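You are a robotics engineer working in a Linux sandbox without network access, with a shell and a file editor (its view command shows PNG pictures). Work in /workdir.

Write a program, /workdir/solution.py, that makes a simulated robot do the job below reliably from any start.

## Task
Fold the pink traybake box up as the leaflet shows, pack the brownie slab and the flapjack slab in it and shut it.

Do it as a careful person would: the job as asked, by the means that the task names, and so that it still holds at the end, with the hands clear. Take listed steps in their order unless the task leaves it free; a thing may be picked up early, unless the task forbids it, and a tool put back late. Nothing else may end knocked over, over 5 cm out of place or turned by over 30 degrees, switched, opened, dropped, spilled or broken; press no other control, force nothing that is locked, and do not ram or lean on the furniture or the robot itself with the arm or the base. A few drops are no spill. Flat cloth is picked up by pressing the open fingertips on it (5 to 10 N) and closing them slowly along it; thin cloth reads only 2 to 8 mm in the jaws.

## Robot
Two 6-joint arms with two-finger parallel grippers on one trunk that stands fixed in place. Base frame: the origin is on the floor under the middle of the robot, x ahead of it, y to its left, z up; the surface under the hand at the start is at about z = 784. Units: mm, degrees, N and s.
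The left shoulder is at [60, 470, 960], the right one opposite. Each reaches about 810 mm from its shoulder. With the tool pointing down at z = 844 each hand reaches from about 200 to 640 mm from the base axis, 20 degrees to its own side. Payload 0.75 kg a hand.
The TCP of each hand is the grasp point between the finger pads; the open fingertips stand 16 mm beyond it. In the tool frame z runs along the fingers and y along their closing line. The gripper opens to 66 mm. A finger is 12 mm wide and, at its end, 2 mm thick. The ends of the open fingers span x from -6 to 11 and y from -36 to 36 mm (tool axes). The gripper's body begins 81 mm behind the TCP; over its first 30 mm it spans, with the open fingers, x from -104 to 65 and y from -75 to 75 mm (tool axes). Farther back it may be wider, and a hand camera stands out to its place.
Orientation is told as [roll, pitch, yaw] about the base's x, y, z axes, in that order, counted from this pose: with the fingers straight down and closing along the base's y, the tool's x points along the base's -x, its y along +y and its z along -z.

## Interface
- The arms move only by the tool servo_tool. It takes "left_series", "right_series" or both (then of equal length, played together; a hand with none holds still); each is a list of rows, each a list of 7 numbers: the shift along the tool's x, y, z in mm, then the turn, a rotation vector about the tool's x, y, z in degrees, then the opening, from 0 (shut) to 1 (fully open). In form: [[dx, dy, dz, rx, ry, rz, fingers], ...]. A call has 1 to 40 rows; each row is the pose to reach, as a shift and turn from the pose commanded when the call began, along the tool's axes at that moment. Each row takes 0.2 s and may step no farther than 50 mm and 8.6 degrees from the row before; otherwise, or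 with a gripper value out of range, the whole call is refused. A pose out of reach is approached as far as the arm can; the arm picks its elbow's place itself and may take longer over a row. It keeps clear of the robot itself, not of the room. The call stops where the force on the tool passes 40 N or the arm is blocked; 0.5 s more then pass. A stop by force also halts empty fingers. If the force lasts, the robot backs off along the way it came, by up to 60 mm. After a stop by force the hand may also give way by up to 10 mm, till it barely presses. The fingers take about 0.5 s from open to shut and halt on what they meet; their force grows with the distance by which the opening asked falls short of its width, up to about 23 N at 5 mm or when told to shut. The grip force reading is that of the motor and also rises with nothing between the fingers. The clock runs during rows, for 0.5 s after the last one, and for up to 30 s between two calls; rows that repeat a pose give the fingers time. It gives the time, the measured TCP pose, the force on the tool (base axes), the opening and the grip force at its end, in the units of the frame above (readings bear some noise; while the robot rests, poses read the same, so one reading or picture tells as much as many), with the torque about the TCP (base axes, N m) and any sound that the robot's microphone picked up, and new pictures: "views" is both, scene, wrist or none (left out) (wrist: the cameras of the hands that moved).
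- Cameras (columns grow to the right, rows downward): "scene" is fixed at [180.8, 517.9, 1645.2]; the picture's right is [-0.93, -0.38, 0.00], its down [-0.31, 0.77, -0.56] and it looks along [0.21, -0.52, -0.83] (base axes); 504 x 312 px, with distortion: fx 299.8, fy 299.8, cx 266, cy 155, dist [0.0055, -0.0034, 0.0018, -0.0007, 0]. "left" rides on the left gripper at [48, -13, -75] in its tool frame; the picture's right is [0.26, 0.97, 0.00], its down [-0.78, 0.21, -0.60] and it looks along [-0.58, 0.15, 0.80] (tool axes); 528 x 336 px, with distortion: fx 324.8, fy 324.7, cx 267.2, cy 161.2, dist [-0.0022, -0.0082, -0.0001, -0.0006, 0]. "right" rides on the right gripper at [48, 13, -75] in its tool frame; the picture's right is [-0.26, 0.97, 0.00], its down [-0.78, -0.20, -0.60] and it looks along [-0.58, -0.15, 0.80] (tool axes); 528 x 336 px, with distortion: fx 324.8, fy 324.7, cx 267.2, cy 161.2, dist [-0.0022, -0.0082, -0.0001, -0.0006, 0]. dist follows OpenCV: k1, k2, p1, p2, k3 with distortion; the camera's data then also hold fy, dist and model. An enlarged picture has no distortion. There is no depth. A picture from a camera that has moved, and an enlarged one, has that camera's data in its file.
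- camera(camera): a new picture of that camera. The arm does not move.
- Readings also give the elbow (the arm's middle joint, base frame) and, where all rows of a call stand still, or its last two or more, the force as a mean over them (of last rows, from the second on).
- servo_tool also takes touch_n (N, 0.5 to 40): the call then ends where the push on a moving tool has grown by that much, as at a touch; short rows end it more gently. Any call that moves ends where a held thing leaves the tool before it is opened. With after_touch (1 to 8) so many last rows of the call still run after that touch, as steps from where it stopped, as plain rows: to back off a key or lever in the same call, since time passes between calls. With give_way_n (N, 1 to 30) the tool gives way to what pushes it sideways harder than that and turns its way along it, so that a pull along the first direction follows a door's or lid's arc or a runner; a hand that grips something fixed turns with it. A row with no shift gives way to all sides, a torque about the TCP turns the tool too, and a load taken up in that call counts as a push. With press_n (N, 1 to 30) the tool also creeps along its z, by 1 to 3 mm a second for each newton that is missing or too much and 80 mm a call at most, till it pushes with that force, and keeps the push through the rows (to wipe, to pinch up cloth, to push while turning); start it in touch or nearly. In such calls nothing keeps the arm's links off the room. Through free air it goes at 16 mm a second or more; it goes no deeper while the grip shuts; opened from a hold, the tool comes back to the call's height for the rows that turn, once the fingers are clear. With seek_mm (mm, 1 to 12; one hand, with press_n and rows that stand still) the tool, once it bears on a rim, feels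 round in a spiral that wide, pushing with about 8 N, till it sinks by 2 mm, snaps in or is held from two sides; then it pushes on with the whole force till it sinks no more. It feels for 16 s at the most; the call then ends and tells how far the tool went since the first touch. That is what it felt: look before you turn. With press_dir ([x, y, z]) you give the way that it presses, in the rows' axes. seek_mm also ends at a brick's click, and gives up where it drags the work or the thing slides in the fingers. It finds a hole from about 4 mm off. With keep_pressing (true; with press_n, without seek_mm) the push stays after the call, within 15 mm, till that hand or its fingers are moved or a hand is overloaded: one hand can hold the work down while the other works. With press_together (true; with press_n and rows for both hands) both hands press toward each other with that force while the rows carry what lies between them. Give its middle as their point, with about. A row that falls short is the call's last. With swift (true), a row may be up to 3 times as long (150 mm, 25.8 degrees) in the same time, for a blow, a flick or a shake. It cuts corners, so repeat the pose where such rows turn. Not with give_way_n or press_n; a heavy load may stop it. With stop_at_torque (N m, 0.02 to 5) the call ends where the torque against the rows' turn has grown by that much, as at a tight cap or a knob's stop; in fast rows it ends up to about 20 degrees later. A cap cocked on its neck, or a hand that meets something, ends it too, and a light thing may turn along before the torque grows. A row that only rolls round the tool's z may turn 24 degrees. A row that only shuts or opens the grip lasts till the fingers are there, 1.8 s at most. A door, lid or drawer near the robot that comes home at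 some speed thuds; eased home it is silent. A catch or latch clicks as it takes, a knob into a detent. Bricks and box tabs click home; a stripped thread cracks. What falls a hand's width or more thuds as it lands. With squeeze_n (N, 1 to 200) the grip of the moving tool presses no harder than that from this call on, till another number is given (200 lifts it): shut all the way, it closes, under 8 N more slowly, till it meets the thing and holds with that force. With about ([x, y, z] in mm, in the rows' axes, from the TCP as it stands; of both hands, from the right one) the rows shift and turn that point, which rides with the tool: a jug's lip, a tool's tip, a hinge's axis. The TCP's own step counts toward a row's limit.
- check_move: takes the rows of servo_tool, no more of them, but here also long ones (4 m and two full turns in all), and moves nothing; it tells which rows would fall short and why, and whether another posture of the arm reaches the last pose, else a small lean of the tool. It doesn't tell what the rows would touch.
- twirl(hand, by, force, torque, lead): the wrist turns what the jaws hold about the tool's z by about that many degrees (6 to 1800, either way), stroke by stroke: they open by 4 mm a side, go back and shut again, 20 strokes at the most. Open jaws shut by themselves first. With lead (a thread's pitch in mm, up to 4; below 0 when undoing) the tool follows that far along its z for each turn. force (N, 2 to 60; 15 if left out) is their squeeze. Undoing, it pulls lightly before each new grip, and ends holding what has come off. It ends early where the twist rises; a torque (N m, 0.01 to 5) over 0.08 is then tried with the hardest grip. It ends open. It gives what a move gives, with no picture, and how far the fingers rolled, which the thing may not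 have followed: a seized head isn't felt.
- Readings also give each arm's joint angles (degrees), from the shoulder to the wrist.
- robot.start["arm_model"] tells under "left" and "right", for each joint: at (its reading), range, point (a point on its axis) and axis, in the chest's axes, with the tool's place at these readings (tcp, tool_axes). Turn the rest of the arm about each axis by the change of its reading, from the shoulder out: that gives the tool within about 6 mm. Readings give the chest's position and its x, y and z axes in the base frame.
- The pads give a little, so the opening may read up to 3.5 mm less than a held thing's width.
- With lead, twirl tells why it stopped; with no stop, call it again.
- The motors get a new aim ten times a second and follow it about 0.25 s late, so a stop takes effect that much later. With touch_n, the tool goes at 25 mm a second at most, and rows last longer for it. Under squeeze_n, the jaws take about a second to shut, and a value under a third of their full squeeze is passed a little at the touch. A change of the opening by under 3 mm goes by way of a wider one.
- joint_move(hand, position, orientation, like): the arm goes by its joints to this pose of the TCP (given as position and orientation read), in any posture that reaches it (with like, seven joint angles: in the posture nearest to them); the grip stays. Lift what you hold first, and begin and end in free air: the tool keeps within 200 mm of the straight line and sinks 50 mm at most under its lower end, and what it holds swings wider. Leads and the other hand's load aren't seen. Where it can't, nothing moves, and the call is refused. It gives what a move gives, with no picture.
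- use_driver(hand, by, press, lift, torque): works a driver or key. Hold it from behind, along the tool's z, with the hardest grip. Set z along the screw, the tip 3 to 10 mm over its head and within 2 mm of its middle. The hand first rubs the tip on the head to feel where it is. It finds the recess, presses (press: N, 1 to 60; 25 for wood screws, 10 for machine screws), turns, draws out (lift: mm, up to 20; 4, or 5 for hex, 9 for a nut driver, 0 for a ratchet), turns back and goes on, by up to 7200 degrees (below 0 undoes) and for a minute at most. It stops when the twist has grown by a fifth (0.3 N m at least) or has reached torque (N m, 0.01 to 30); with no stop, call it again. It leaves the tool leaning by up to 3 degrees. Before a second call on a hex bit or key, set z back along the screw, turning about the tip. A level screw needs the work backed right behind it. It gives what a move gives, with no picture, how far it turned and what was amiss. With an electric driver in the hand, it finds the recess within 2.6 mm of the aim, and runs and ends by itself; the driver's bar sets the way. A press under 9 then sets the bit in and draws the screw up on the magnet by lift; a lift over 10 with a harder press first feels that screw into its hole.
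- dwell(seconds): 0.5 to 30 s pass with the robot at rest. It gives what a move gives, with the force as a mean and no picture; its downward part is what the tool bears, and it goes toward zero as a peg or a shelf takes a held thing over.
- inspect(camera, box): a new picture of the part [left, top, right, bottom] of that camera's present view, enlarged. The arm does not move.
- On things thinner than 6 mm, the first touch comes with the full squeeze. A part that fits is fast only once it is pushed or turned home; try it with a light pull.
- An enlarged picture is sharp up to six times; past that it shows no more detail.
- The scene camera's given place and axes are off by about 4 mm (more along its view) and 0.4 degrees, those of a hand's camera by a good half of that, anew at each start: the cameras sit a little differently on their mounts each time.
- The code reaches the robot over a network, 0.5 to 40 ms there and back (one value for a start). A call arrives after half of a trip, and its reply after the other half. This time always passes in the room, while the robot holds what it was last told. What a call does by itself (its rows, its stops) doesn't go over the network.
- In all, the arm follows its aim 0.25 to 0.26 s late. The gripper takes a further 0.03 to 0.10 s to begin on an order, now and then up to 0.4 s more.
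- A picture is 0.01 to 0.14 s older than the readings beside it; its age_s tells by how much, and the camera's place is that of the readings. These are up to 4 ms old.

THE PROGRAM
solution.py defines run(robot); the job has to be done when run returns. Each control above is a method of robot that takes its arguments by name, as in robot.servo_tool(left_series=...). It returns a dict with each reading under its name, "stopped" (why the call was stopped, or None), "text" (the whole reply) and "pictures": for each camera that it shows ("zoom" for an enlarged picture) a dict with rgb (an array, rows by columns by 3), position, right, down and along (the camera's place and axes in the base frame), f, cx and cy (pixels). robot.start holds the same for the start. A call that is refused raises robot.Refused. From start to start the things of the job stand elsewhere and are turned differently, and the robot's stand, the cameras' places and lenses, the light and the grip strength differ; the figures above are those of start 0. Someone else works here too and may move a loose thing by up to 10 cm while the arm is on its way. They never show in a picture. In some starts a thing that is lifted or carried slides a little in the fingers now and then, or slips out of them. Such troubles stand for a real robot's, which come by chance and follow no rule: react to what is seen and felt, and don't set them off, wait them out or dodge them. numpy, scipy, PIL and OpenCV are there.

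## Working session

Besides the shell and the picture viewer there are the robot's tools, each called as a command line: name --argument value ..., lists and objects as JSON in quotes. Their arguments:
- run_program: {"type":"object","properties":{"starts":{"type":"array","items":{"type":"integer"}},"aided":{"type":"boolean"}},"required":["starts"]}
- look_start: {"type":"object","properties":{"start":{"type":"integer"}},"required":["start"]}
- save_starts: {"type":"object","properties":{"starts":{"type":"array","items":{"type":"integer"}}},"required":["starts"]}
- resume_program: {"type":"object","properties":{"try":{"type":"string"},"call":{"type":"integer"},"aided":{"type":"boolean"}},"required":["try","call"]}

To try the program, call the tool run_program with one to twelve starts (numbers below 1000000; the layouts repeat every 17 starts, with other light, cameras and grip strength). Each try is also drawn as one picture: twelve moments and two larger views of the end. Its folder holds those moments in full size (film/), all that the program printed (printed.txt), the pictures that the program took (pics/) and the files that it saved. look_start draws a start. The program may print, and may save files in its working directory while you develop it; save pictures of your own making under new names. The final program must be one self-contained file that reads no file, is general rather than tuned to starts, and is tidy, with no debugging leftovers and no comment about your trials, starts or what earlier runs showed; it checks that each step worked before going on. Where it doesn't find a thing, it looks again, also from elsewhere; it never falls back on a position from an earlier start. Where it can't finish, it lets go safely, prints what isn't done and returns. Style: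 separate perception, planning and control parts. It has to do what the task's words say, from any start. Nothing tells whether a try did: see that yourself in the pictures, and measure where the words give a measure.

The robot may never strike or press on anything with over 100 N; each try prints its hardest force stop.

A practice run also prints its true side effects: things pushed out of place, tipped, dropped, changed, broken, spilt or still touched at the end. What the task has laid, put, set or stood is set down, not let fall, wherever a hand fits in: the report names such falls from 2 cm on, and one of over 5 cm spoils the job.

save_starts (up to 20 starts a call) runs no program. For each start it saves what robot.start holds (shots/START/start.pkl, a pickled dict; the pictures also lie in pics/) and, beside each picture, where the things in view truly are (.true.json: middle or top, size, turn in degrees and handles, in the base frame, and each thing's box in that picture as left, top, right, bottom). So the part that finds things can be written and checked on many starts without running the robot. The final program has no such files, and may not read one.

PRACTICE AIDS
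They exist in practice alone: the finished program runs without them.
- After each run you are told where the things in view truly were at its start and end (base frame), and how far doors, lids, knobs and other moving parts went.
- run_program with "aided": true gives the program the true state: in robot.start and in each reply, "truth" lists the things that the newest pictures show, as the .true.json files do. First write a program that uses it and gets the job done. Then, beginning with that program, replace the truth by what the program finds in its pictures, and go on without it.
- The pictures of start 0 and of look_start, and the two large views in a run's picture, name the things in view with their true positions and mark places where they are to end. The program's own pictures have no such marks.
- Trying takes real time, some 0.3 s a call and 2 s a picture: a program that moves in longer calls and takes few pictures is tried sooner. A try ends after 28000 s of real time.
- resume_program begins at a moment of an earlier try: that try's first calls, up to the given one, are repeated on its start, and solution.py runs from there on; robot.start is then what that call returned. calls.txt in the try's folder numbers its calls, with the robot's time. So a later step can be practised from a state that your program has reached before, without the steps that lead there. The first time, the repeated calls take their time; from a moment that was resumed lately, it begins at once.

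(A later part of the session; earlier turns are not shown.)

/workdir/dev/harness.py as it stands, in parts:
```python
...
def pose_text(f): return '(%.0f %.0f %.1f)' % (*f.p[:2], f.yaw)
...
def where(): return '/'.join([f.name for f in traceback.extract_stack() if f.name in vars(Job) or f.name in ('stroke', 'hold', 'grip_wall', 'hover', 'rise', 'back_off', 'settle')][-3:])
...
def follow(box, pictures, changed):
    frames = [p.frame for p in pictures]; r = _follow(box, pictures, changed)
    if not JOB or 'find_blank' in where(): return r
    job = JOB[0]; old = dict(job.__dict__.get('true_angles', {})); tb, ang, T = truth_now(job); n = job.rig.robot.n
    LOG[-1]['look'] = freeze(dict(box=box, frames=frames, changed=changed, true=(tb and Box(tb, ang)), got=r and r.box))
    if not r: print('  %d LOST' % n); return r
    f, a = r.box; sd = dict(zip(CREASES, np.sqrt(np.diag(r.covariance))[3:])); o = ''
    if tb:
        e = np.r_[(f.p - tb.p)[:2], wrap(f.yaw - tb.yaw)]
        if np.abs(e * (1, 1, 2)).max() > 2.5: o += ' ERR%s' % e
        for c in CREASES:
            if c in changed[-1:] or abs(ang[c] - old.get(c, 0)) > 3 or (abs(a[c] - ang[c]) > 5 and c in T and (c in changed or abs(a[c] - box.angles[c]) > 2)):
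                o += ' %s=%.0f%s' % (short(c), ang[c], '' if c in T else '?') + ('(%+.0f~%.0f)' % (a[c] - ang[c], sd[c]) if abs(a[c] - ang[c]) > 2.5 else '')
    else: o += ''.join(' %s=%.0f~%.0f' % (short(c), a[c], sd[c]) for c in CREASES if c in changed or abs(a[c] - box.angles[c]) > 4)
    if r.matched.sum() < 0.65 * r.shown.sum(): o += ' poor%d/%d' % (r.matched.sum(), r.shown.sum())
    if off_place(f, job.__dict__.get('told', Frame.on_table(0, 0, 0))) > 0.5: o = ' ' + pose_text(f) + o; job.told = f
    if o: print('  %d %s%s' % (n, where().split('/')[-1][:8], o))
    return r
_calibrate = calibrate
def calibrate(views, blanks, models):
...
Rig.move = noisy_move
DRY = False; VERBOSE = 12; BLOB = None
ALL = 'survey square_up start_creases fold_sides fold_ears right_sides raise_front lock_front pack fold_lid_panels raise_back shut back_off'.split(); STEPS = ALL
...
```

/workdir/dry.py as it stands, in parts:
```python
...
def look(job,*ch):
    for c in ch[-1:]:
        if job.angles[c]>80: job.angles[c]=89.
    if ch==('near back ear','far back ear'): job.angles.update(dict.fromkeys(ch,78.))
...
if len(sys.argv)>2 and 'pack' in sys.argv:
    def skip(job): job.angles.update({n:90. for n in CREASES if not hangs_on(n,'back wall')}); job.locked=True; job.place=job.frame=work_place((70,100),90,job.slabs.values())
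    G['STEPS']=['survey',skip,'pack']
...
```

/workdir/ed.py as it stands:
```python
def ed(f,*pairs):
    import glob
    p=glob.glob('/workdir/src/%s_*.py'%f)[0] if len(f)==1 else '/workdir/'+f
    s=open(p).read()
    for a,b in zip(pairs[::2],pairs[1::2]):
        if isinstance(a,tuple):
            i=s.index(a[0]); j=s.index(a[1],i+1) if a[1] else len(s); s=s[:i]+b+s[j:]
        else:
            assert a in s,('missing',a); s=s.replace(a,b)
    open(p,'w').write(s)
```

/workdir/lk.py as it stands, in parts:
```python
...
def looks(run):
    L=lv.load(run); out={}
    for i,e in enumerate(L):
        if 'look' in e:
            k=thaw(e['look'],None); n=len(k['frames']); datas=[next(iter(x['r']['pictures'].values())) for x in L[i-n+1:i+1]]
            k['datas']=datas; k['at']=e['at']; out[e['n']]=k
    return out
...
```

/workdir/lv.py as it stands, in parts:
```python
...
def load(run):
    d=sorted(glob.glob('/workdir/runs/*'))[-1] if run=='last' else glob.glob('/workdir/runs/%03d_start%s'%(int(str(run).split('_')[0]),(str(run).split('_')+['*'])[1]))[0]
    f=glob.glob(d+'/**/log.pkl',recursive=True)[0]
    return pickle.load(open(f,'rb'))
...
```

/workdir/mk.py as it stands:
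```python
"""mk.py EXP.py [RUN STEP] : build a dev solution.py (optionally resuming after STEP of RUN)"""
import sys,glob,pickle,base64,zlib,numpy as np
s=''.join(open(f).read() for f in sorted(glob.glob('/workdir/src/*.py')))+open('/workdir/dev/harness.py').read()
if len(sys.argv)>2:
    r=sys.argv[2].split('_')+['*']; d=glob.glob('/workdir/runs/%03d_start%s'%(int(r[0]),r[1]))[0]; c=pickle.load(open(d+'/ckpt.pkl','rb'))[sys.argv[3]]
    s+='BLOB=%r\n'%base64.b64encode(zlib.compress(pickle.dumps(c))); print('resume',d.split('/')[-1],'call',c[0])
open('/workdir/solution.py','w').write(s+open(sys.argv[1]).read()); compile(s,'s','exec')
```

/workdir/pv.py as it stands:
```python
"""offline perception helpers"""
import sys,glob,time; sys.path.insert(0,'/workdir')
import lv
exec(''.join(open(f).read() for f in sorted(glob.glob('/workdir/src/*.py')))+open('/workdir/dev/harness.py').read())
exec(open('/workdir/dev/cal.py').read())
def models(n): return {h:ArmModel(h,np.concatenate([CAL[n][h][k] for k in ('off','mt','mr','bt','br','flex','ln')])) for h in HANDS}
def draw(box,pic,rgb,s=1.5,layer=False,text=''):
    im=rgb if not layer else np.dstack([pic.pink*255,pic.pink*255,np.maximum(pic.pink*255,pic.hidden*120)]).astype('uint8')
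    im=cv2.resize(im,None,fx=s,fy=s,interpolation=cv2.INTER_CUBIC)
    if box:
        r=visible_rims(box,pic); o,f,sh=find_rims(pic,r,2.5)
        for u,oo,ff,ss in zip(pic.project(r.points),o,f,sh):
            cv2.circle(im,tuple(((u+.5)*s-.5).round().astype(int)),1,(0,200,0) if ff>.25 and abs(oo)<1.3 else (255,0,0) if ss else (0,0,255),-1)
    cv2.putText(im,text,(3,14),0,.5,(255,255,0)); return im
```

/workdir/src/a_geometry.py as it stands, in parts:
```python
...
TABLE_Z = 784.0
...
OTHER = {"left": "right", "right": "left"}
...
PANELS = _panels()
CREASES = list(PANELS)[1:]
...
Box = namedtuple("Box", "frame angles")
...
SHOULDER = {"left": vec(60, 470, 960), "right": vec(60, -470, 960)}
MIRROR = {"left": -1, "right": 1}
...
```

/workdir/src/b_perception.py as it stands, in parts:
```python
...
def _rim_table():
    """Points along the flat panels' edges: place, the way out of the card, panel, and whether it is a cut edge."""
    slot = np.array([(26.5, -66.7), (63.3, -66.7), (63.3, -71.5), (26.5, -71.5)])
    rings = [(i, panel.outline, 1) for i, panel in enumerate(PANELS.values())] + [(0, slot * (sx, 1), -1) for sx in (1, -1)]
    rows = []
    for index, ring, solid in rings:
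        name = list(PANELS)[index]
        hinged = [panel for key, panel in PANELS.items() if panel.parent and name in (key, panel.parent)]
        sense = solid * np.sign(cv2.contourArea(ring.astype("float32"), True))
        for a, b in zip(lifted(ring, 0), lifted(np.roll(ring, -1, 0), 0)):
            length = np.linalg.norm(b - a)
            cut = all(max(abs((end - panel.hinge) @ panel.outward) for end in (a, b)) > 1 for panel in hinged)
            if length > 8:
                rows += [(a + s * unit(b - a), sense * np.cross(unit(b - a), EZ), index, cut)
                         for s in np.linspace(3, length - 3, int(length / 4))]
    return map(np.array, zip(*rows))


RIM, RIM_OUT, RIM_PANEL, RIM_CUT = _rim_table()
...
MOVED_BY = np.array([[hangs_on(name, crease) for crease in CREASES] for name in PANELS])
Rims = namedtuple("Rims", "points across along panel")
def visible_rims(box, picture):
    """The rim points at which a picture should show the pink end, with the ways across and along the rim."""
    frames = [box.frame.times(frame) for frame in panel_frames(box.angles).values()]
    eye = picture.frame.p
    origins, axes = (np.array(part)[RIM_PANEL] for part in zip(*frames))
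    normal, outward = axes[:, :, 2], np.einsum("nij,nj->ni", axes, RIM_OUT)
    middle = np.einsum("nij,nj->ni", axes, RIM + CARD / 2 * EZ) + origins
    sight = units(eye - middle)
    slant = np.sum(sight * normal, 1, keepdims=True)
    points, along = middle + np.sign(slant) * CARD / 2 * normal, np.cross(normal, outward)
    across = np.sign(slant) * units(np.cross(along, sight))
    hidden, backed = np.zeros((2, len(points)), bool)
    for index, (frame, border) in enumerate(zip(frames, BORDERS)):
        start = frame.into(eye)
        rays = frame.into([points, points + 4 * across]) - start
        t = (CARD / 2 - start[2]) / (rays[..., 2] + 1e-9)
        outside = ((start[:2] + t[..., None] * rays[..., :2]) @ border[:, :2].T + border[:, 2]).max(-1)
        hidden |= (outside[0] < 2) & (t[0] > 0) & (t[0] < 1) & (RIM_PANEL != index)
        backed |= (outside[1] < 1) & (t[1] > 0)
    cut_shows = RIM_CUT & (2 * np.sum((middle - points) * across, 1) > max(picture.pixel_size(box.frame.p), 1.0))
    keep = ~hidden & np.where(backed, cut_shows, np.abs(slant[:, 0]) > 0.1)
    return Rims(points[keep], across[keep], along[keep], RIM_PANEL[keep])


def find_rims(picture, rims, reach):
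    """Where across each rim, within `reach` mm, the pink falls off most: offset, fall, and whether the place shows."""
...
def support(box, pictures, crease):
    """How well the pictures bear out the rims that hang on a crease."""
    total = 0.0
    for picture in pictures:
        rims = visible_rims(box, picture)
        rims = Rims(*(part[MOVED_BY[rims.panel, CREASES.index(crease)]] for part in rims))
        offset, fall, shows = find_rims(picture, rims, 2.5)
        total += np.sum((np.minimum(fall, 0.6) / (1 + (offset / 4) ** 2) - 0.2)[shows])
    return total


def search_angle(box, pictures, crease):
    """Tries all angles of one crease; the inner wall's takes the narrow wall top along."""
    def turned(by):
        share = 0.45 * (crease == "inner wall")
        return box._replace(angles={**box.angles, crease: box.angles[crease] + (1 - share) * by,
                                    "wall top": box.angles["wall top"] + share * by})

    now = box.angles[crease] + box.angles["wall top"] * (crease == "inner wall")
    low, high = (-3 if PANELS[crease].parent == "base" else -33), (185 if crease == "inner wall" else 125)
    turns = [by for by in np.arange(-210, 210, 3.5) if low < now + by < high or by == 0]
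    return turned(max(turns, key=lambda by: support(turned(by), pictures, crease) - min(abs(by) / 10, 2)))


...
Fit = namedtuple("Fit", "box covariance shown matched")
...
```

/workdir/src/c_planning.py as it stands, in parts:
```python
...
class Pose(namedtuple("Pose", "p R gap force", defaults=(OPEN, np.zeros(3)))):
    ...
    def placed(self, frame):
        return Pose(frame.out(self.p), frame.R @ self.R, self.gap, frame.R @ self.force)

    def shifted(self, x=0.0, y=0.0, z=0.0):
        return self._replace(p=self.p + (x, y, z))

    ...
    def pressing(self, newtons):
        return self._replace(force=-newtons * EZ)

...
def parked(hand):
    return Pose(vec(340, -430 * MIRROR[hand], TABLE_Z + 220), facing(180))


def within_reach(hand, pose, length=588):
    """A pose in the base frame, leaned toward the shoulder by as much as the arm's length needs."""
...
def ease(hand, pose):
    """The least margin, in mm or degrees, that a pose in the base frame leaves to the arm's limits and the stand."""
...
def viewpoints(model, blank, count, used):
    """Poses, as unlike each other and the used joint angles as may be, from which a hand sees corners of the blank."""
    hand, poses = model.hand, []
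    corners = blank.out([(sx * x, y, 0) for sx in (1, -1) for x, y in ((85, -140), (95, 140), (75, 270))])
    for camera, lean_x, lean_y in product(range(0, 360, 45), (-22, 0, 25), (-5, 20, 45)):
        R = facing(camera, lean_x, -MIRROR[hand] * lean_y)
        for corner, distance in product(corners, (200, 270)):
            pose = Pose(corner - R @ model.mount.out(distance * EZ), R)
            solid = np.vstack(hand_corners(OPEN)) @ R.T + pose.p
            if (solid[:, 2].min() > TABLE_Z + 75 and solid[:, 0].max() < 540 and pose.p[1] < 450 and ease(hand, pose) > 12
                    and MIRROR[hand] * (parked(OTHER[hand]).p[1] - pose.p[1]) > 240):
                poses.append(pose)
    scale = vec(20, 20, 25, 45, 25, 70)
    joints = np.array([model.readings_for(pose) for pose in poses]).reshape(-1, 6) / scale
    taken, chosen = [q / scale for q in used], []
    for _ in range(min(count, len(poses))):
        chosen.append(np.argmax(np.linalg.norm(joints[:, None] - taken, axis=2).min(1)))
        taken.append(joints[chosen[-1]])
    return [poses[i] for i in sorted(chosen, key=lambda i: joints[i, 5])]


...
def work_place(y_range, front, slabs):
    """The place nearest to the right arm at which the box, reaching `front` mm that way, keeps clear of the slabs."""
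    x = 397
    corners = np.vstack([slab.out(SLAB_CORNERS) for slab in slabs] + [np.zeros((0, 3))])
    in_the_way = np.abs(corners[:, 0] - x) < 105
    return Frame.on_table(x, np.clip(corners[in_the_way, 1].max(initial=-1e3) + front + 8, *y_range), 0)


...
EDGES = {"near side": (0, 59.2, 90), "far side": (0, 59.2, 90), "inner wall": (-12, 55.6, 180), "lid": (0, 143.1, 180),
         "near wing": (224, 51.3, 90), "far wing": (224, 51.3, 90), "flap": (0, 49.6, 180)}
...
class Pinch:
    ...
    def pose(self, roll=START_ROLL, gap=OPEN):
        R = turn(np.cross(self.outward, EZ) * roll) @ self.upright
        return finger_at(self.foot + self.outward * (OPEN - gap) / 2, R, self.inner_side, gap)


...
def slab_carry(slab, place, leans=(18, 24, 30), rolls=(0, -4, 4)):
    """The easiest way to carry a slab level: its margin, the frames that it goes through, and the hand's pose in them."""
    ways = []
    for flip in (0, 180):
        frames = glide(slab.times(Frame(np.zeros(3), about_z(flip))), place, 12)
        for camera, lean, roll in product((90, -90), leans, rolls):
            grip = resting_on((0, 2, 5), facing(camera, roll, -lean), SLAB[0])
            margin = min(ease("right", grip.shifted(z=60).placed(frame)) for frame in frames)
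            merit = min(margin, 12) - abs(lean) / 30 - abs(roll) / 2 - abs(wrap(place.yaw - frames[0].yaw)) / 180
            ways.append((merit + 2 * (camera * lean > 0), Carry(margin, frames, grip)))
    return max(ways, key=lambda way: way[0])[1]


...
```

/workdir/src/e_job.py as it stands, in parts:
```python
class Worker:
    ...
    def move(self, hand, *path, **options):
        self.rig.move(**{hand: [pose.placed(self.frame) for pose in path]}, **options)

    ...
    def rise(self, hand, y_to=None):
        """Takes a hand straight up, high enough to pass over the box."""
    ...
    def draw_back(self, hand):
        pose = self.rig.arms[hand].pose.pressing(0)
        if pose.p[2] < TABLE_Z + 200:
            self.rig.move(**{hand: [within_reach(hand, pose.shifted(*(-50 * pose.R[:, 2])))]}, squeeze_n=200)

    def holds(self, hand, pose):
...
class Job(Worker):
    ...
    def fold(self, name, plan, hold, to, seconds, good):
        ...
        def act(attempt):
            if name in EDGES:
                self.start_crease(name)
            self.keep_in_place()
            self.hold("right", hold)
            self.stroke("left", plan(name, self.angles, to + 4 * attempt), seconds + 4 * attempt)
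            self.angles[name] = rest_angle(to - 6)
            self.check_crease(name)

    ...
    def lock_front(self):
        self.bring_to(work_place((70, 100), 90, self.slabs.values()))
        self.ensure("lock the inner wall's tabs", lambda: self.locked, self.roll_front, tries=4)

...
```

View /workdir/pics/m.png

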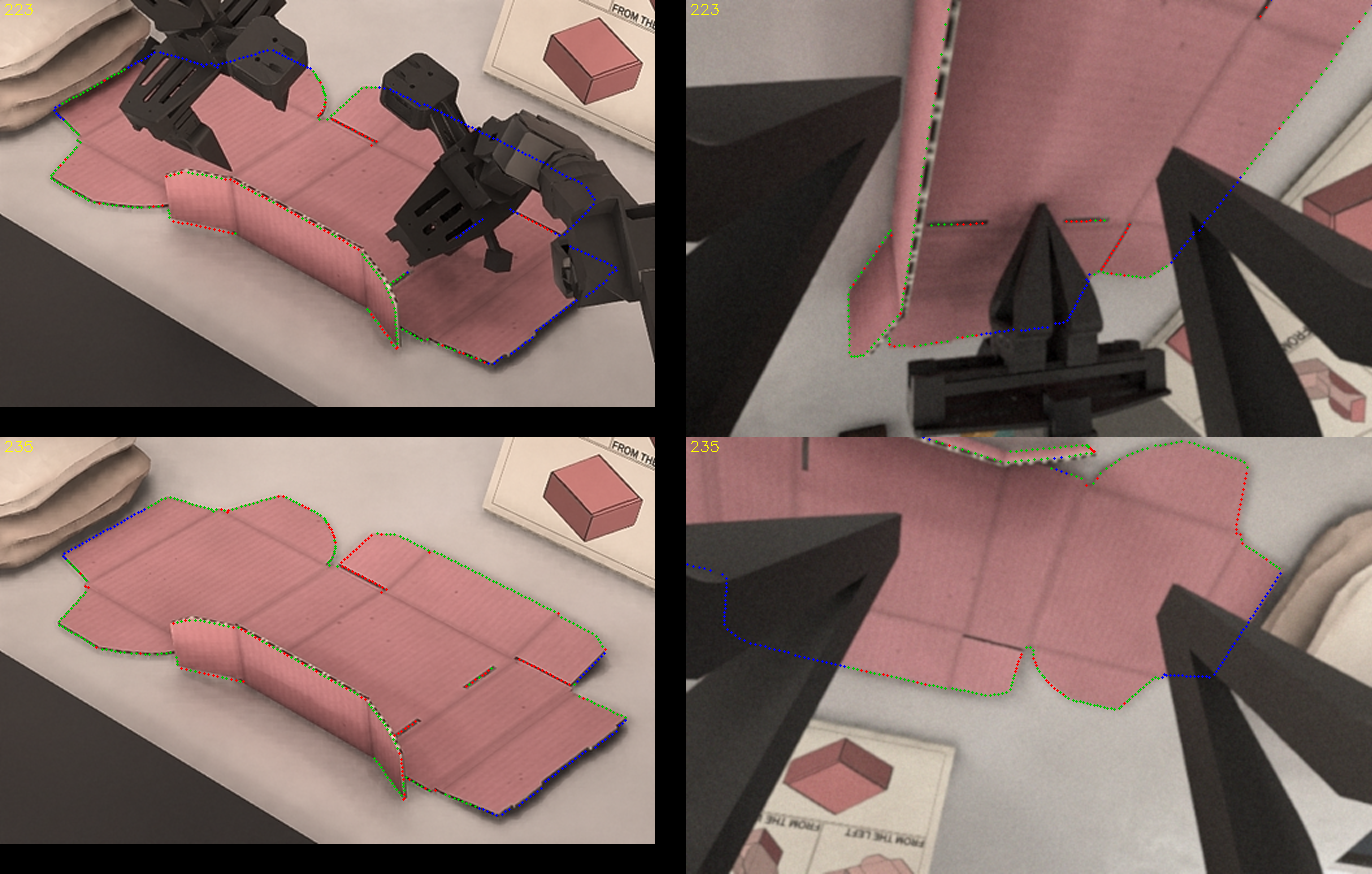

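```bash
cd /workdir && python3 - <<'E'
from lk import *
K=looks('44_28')
for n,k in K.items():
    t=k['true']; g=k['got']
    print(n,k['at'],t and pose_text(t.frame),g and pose_text(g.frame),len(k['datas']))
L=lv.load('44_28')
for e in L[75:226]:
    if 'arms' in e: print(e['n'],'t%.0f'%e['r']['clock'],e['at'].split('/')[-1],*['%s p%s e%s F%s w%.0f'%(h[0],a['p'].round(),a['e'].round(),a['F'].round(),a['w']) for h,a in e['arms'].items()])
E
```

```text
78 bring_to/drag/hold (450 19 -4.3) (450 20 -4.2) 2
82 bring_to/drag/hold (450 19 -4.2) (450 19 -4.2) 2
85 square_up/bring_to/drag (408 172 1.0) (408 171 1.1) 1
90 bring_to/drag/hold (409 173 0.9) (408 173 1.0) 3
95 bring_to/drag/hold (409 173 0.9) (409 171 1.0) 2
99 square_up/bring_to/drag (400 182 1.1) (400 181 1.2) 2
168 start_creases/start_crease/pinch (401 183 1.1) (401 184 1.2) 2
177 start_creases/start_crease/pinch (400 182 1.2) (401 182 1.3) 2
180 start_creases/start_crease/pinch (401 182 1.2) (400 181 1.3) 2
189 start_creases/start_crease/pinch (398 182 1.8) (398 181 1.9) 2
194 start_creases/start_crease/pinch (398 182 1.8) (398 181 1.9) 2
203 start_creases/start_crease/pinch (397 188 1.5) (396 187 1.6) 2
210 fold_sides/fold/hold (397 188 1.5) (397 188 1.7) 3
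223 fold_sides/fold/check_crease (397 184 0.5) None 2
235 fold_sides/fold/check_crease (390 169 -0.1) (389 170 -0.3) 2
242 fold_sides/fold/hold (390 169 -0.1) (389 170 -0.2) 3
255 fold_sides/fold/check_crease (387 168 0.9) (384 168 0.8) 2
265 fold_sides/fold/check_crease (385 168 1.7) (386 169 1.7) 2
276 fold_ears/fold/check_crease (385 167 1.7) (382 168 1.4) 3
287 fold_ears/fold/check_crease (385 167 1.6) (383 167 1.3) 3
298 fold_ears/fold/check_crease (386 167 1.1) (385 168 1.0) 3
76 t122 hover l p[ -1. 168.  69.] e[-1. -2.  1.] F[0. 0. 0.] w66
79 t126 hold l p[ -2. 169.   4.] e[-2. -1.  0.] F[  0.   0. -12.] w0
80 t129 hover r p[  -1. -120.   81.] e[-1.  0.  1.] F[0. 0. 0.] w66
83 t133 hold r p[  -1. -121.    5.] e[-1. -1. -1.] F[  0.   0. -12.] w0
84 t137 drag l p[-76. 328.   4.] e[ 0. -5.  0.] F[  0.   0. -12.] w0 r p[-45.  30.   5.] e[ 11. -13.  -1.] F[  0.   0. -12.] w0
86 t140 rise l p[ -8. 186.  63.] e[-1.  1. -2.] F[0. 0. 0.] w0
87 t141 hover l p[ -1. 172.  68.] e[-1.  2. -0.] F[0. 0. 0.] w66
91 t145 hold l p[ -0. 171.   4.] e[-0.  1.  0.] F[  0.   0. -12.] w0
92 t147 rise r p[ -13. -107.   68.] e[-0.  0.  1.] F[0. 0. 0.] w0
93 t148 hover r p[   1. -121.   80.] e[ 1. -1.  1.] F[0. 0. 0.] w66
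96 t153 hold r p[  -1. -122.    6.] e[-1. -2. -0.] F[  0.   0. -12.] w0
97 t155 drag l p[ -9. 183.   4.] e[-1. -4.  0.] F[  0.   0. -12.] w0 r p[  -9. -113.    5.] e[ 5. -8. -1.] F[  0.   0. -12.] w0
100 t158 rise l p[ -2. 176.  63.] e[-3.  0. -1.] F[0. 0. 0.] w0
102 t161 hover l p[-55. 251. 218.] e[-1.  1. -2.] F[0. 0. 0.] w66
103 t163 rise r p[  -6. -116.   68.] e[-1. -0.  1.] F[0. 0. 0.] w0
104 t167 hover r p[ -71. -610.  218.] e[ 2. -0. -2.] F[0. 0. 0.] w66
106 t170 study_blank l p[-205.  210.  107.] e[-0.  1. -0.] F[0. 0. 0.] w66
110 t176 study_blank l p[-167.  242.  113.] e[-0.  0. -0.] F[0. 0. 0.] w66
113 t180 study_blank l p[-181.  -90.  128.] e[ 1.  0. -1.] F[0. 0. 0.] w66
118 t188 study_blank l p[-58. 267.  98.] e[-1. -0.  0.] F[0. 0. 0.] w66
122 t194 study_blank l p[-123. -163.   93.] e[-2.  1.  4.] F[0. 0. 0.] w66
125 t200 study_blank l p[-202.   86.  117.] e[ 1. -1. -1.] F[0. 0. 0.] w66
128 t205 study_blank l p[ 73.  20. 116.] e[-1.  1.  0.] F[0. 0. 0.] w66
131 t208 study_blank l p[-52. 131. 161.] e[ 1. -1. -2.] F[0. 0. 0.] w66
136 t215 hover l p[-57. 249. 219.] e[-0.  1. -1.] F[0. 0. 0.] w66
139 t220 study_blank r p[  55. -285.   80.] e[-0.  1.  1.] F[0. 0. 0.] w66
141 t223 study_blank r p[-115. -236.  134.] e[-1.  2.  1.] F[0. 0. 0.] w66
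145 t228 study_blank r p[ -26. -207.  106.] e[ 0.  0. -1.] F[0. 0. 0.] w66
148 t232 study_blank r p[-183. -236.   96.] e[ 1. -1. -1.] F[0. 0. 0.] w66
150 t234 study_blank r p[ -26. -156.  125.] e[-1. -1. -1.] F[0. 0. 0.] w66
154 t240 study_blank r p[ -71. -139.   97.] e[-2.  0. -1.] F[0. 0. 0.] w66
156 t242 study_blank r p[   5. -146.  143.] e[ 0. -1.  1.] F[0. 0. 0.] w66
159 t246 study_blank r p[-192.  -84.  118.] e[-2.  0. -0.] F[0. 0. 0.] w66
162 t251 hover r p[ -74. -612.  221.] e[ 0. -0.  1.] F[0. 0. 0.] w66
166 t268 hover l p[-111.    2.   65.] e[ 0.  2. -0.] F[0. 0. 0.] w66
169 t270 pinch l p[-111.    0.   11.] e[-0.  0.  0.] F[0. 0. 0.] w66
170 t271 settle l p[-110.    0.   11.] e[ 1.  0. -0.] F[0. 0. 0.] w66
171 t274 pinch l p[-110.    1.    2.] e[1. 1. 1.] F[  0.   0. -20.] w65
172 t285 pinch l p[-112.    1.    2.] e[-1.  1.  0.] F[  0.   0. -20.] w61
173 t288 pinch l p[-108.    0.   19.] e[-1.  0.  0.] F[  0.   0. -18.] w57
175 t294 pinch l p[-110.   -2.   70.] e[ 1. -2. -1.] F[0. 0. 0.] w66
178 t298 hover l p[111.   3.  66.] e[-0.  3.  0.] F[0. 0. 0.] w66
181 t300 pinch l p[110.   0.  10.] e[-1.  0. -1.] F[0. 0. 0.] w66
182 t301 settle l p[113.  -1.  12.] e[ 2. -1.  1.] F[0. 0. 0.] w66
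183 t304 pinch l p[112.  -0.   2.] e[ 1. -0.  1.] F[  0.   0. -20.] w65
184 t315 pinch l p[111.  -1.   2.] e[-0. -1.  0.] F[  0.   0. -20.] w60
185 t318 pinch l p[106.   1.  18.] e[-1.  1.  0.] F[  0.   0. -18.] w56
187 t325 pinch l p[112.  -0.  73.] e[ 1. -0.  1.] F[0. 0. 0.] w65
192 t331 hover l p[ -12. -171.   69.] e[ 0. -0.  3.] F[0. 0. 0.] w65
195 t333 pinch l p[ -12. -170.   10.] e[-0.  1. -1.] F[0. 0. 0.] w65
196 t334 settle l p[ -12. -170.   12.] e[-0.  1.  0.] F[0. 0. 0.] w65
197 t336 pinch l p[ -12. -169.    1.] e[ 0.  1. -0.] F[  0.   0. -20.] w65
198 t347 pinch l p[ -12. -169.    1.] e[ 0.  2. -0.] F[  0.   0. -20.] w60
199 t350 pinch l p[ -13. -163.   19.] e[-1.  3.  1.] F[  0.   0. -18.] w59
201 t357 pinch l p[ -12. -171.   71.] e[ 0. -1. -0.] F[0. 0. 0.] w65
204 t364 hover l p[-99. 119. 148.] e[ 1. -1. -2.] F[0. 0. 0.] w65
207 t369 hover r p[ -1. -48.  70.] e[-1.  2.  1.] F[0. 0. 0.] w66
211 t375 hold r p[  0. -51.   7.] e[ 0. -1.  0.] F[  0.   0. -18.] w0
214 t380 hover l p[-119.   55.   77.] e[ 1. -0.  1.] F[0. 0. 0.] w65
215 t381 stroke l p[-120.   56.   24.] e[-1.  1.  1.] F[0. 0. 0.] w65
216 t382 settle l p[-119.   54.   24.] e[ 1. -1. -0.] F[0. 0. 0.] w65
217 t386 stroke l p[-97.  52.  31.] e[-1. -3.  0.] F[ 2. -0.  3.] w66
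218 t389 stroke l p[-11.  52.  40.] e[-2. -3.  2.] F[  6.  -0. -10.] w65
220 t405 stroke l p[-59.  53.  61.] e[ 8. -2.  3.] F[ 4. -0.  1.] w65
221 t406 rise l p[-65.  54.  95.] e[ 2. -0. -2.] F[0. 0. 0.] w65
224 t410 back_off l p[-82.  58. 141.] e[ 2. -2. -2.] F[0. 0. 0.] w65
```

```bash
cd /workdir && python3 - <<'E'
from ed import ed
ed('c','''            if (solid[:, 2].min() > TABLE_Z + 75 and solid[:, 0].max() < 540 and pose.p[1] < 450 and ease(hand, pose) > 12
                    and MIRROR[hand] * (parked(OTHER[hand]).p[1] - pose.p[1]) > 240):
                poses.append(pose)
''','''            in_free_air = solid[:, 2].min() > TABLE_Z + 75 and solid[:, 0].max() < 540 and pose.p[1] < 450
            off_the_robot = (np.linalg.norm((solid - SHOULDER[hand])[:, :2], axis=1).min() > 160
                             and MIRROR[hand] * (parked(OTHER[hand]).p[1] - pose.p[1]) > 240)
            if in_free_air and off_the_robot and ease(hand, pose) > 12:
                poses.append(pose)
''',
'''margin = min(ease("right", grip.shifted(z=60).placed(frame)) for frame in frames)''',
'''margin = min(ease("right", grip.shifted(z=z).placed(frame)) for frame in frames for z in (10, 60))''')
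ed('b',
('''    slot = np.array(''','''        hinged = '''),'''    rows = []
    for index, (name, (*_, ring)) in enumerate(PANELS.items()):
''',
'sense = solid * np.sign','sense = np.sign',
'''    hidden, backed = np.zeros((2, len(points)), bool)''','''    hidden, backed = np.zeros((2, len(points)), bool)
    range_ = np.linalg.norm(eye - points, axis=1)''',
'''        backed |= (outside[1] < 1) & (t[1] > 0)
''','''        hidden |= (outside[1] < 1) & (np.abs(t[1] - 1) * range_ < 8) & (RIM_PANEL != index)
        backed |= (outside[1] < 1) & (t[1] > 0)
''',
('''    total = 0.0
    for picture in pictures:''','''def search_angle'''),'''    scores, own = np.zeros(len(PANELS)), list(PANELS).index(crease)
    for picture in pictures:
        rims = visible_rims(box, picture)
        rims = Rims(*(part[MOVED_BY[rims.panel, CREASES.index(crease)]] for part in rims))
        offset, fall, shows = find_rims(picture, rims, 2.5)
        np.add.at(scores, rims.panel, (np.minimum(fall, 0.6) / (1 + (offset / 4) ** 2) - 0.2) * shows)
    return scores[own] + np.maximum(np.delete(scores, own), -1).sum()  # those farther out may stand at other angles


''')
ed('e','''        pose = self.rig.arms[hand].pose.pressing(0)
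        if pose.p[2] < TABLE_Z + 200:
            self.rig.move(**{hand: [within_reach(hand, pose.shifted(*(-50 * pose.R[:, 2])))]}, squeeze_n=200)
''','''        pose = self.rig.arms[hand].pose.pressing(0).shifted(z=4)
        if pose.p[2] < TABLE_Z + 200:
            self.rig.move(**{hand: [pose, within_reach(hand, pose.shifted(*(-50 * pose.R[:, 2])))]}, squeeze_n=200)
''',
'''        if name in EDGES:
            self.rise("left")
            self.look(name)
''','''        if name in EDGES:
            ears = [ear for ear in CREASES if PANELS[ear].parent == name]
            self.angles.update(dict.fromkeys(ears, -17.0))  # overfolding a side bends its ears back
            self.rise("left")
            self.look(name, *ears)
''',
'work_place((70, 100), 90, self.slabs.values())','work_place((70, 115), 104, self.slabs.values())')
ed('dev/harness.py','''    if not r: print('  %d LOST' % n); return r
''','''    if not r: print('  %d LOST' % n); return Fit(Box(tb, {c: ang[c] if c in T else box.angles[c] for c in CREASES}), 0, 0, 0) if USE_TRUTH and tb else r
''','''    if o: print('  %d %s%s' % (n, where().split('/')[-1][:8], o))
''','''    if o: print('  %d %s%s' % (n, where().split('/')[-1][:8], o))
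    if USE_TRUTH and tb: r = r._replace(box=Box(f if np.abs(e * (1, 1, 2)).max() < 4 else tb, {c: ang[c] if c in T and abs(ang[c] - a[c]) > 4 else a[c] for c in CREASES}))
''','DRY = False;','USE_TRUTH = False; DRY = False;')
ed('dry.py','work_place((70,100),90,','work_place((70,115),104,')
open('dev/x1.py','w').write('USE_TRUTH = True\n')
E
python3 mk.py dev/x1.py; python3 dry.py 12 | cut -c1-170 | awk '/lock_front/,/fold_lid/' ; python3 dry.py 16 pack | cut -c1-170
```

```text
== lock_front 0 t608
   lock_front/roll_front r:NFE=-4
   lock_front/roll_front r:NFE=-3
   lock_front/roll_front r:NFE=-3
   lock_front/roll_front r:NFE=2
== pack 0 t645
   pack/pack_slab/pick_up r:FR=-3 r:WT=-3 r:IW=2
   pack/pack_slab/set_down r:NS=-1
   pack_slab/set_down/rise r:NS=-1
   pack/pack_slab/set_down r:FR=2 r:WT=2
   pack/pack_slab/set_down r:FR=2 r:WT=2
   pack_slab/set_down/rise r:FR=2 r:WT=2
== fold_lid_panels 0 t700
== survey 0 t0
== skip 0 t79
== pack 0 t79
   pack/pack_slab/set_down r:NS=-1
   pack_slab/set_down/rise r:NS=-1
   pack/pack_slab/hover r.leaflet=-57
   pack/pack_slab/pick_up r.leaflet=-77
   pack_slab/pick_up/settle r.leaflet=-77
   pack/pack_slab/pick_up r.leaflet=-86
   pack/pack_slab/pick_up r.leaflet=-75
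   pack/pack_slab/set_down r.leaflet=-65
   pack/pack_slab/set_down r.leaflet=-5
   pack/pack_slab/set_down r.leaflet=-10
   pack_slab/set_down/rise r.leaflet=-10
   pack/pack_slab/pick_up r.leaflet=-10
   pack_slab/pick_up/settle r.leaflet=-10
   pack/pack_slab/pick_up r.leaflet=-19
   pack/pack_slab/pick_up r.leaflet=-14
   pack/pack_slab/set_down r.leaflet=-5
   pack/pack_slab/set_down r:FS=-2
   pack_slab/set_down/rise r:FS=-2
== end 0 t139
```

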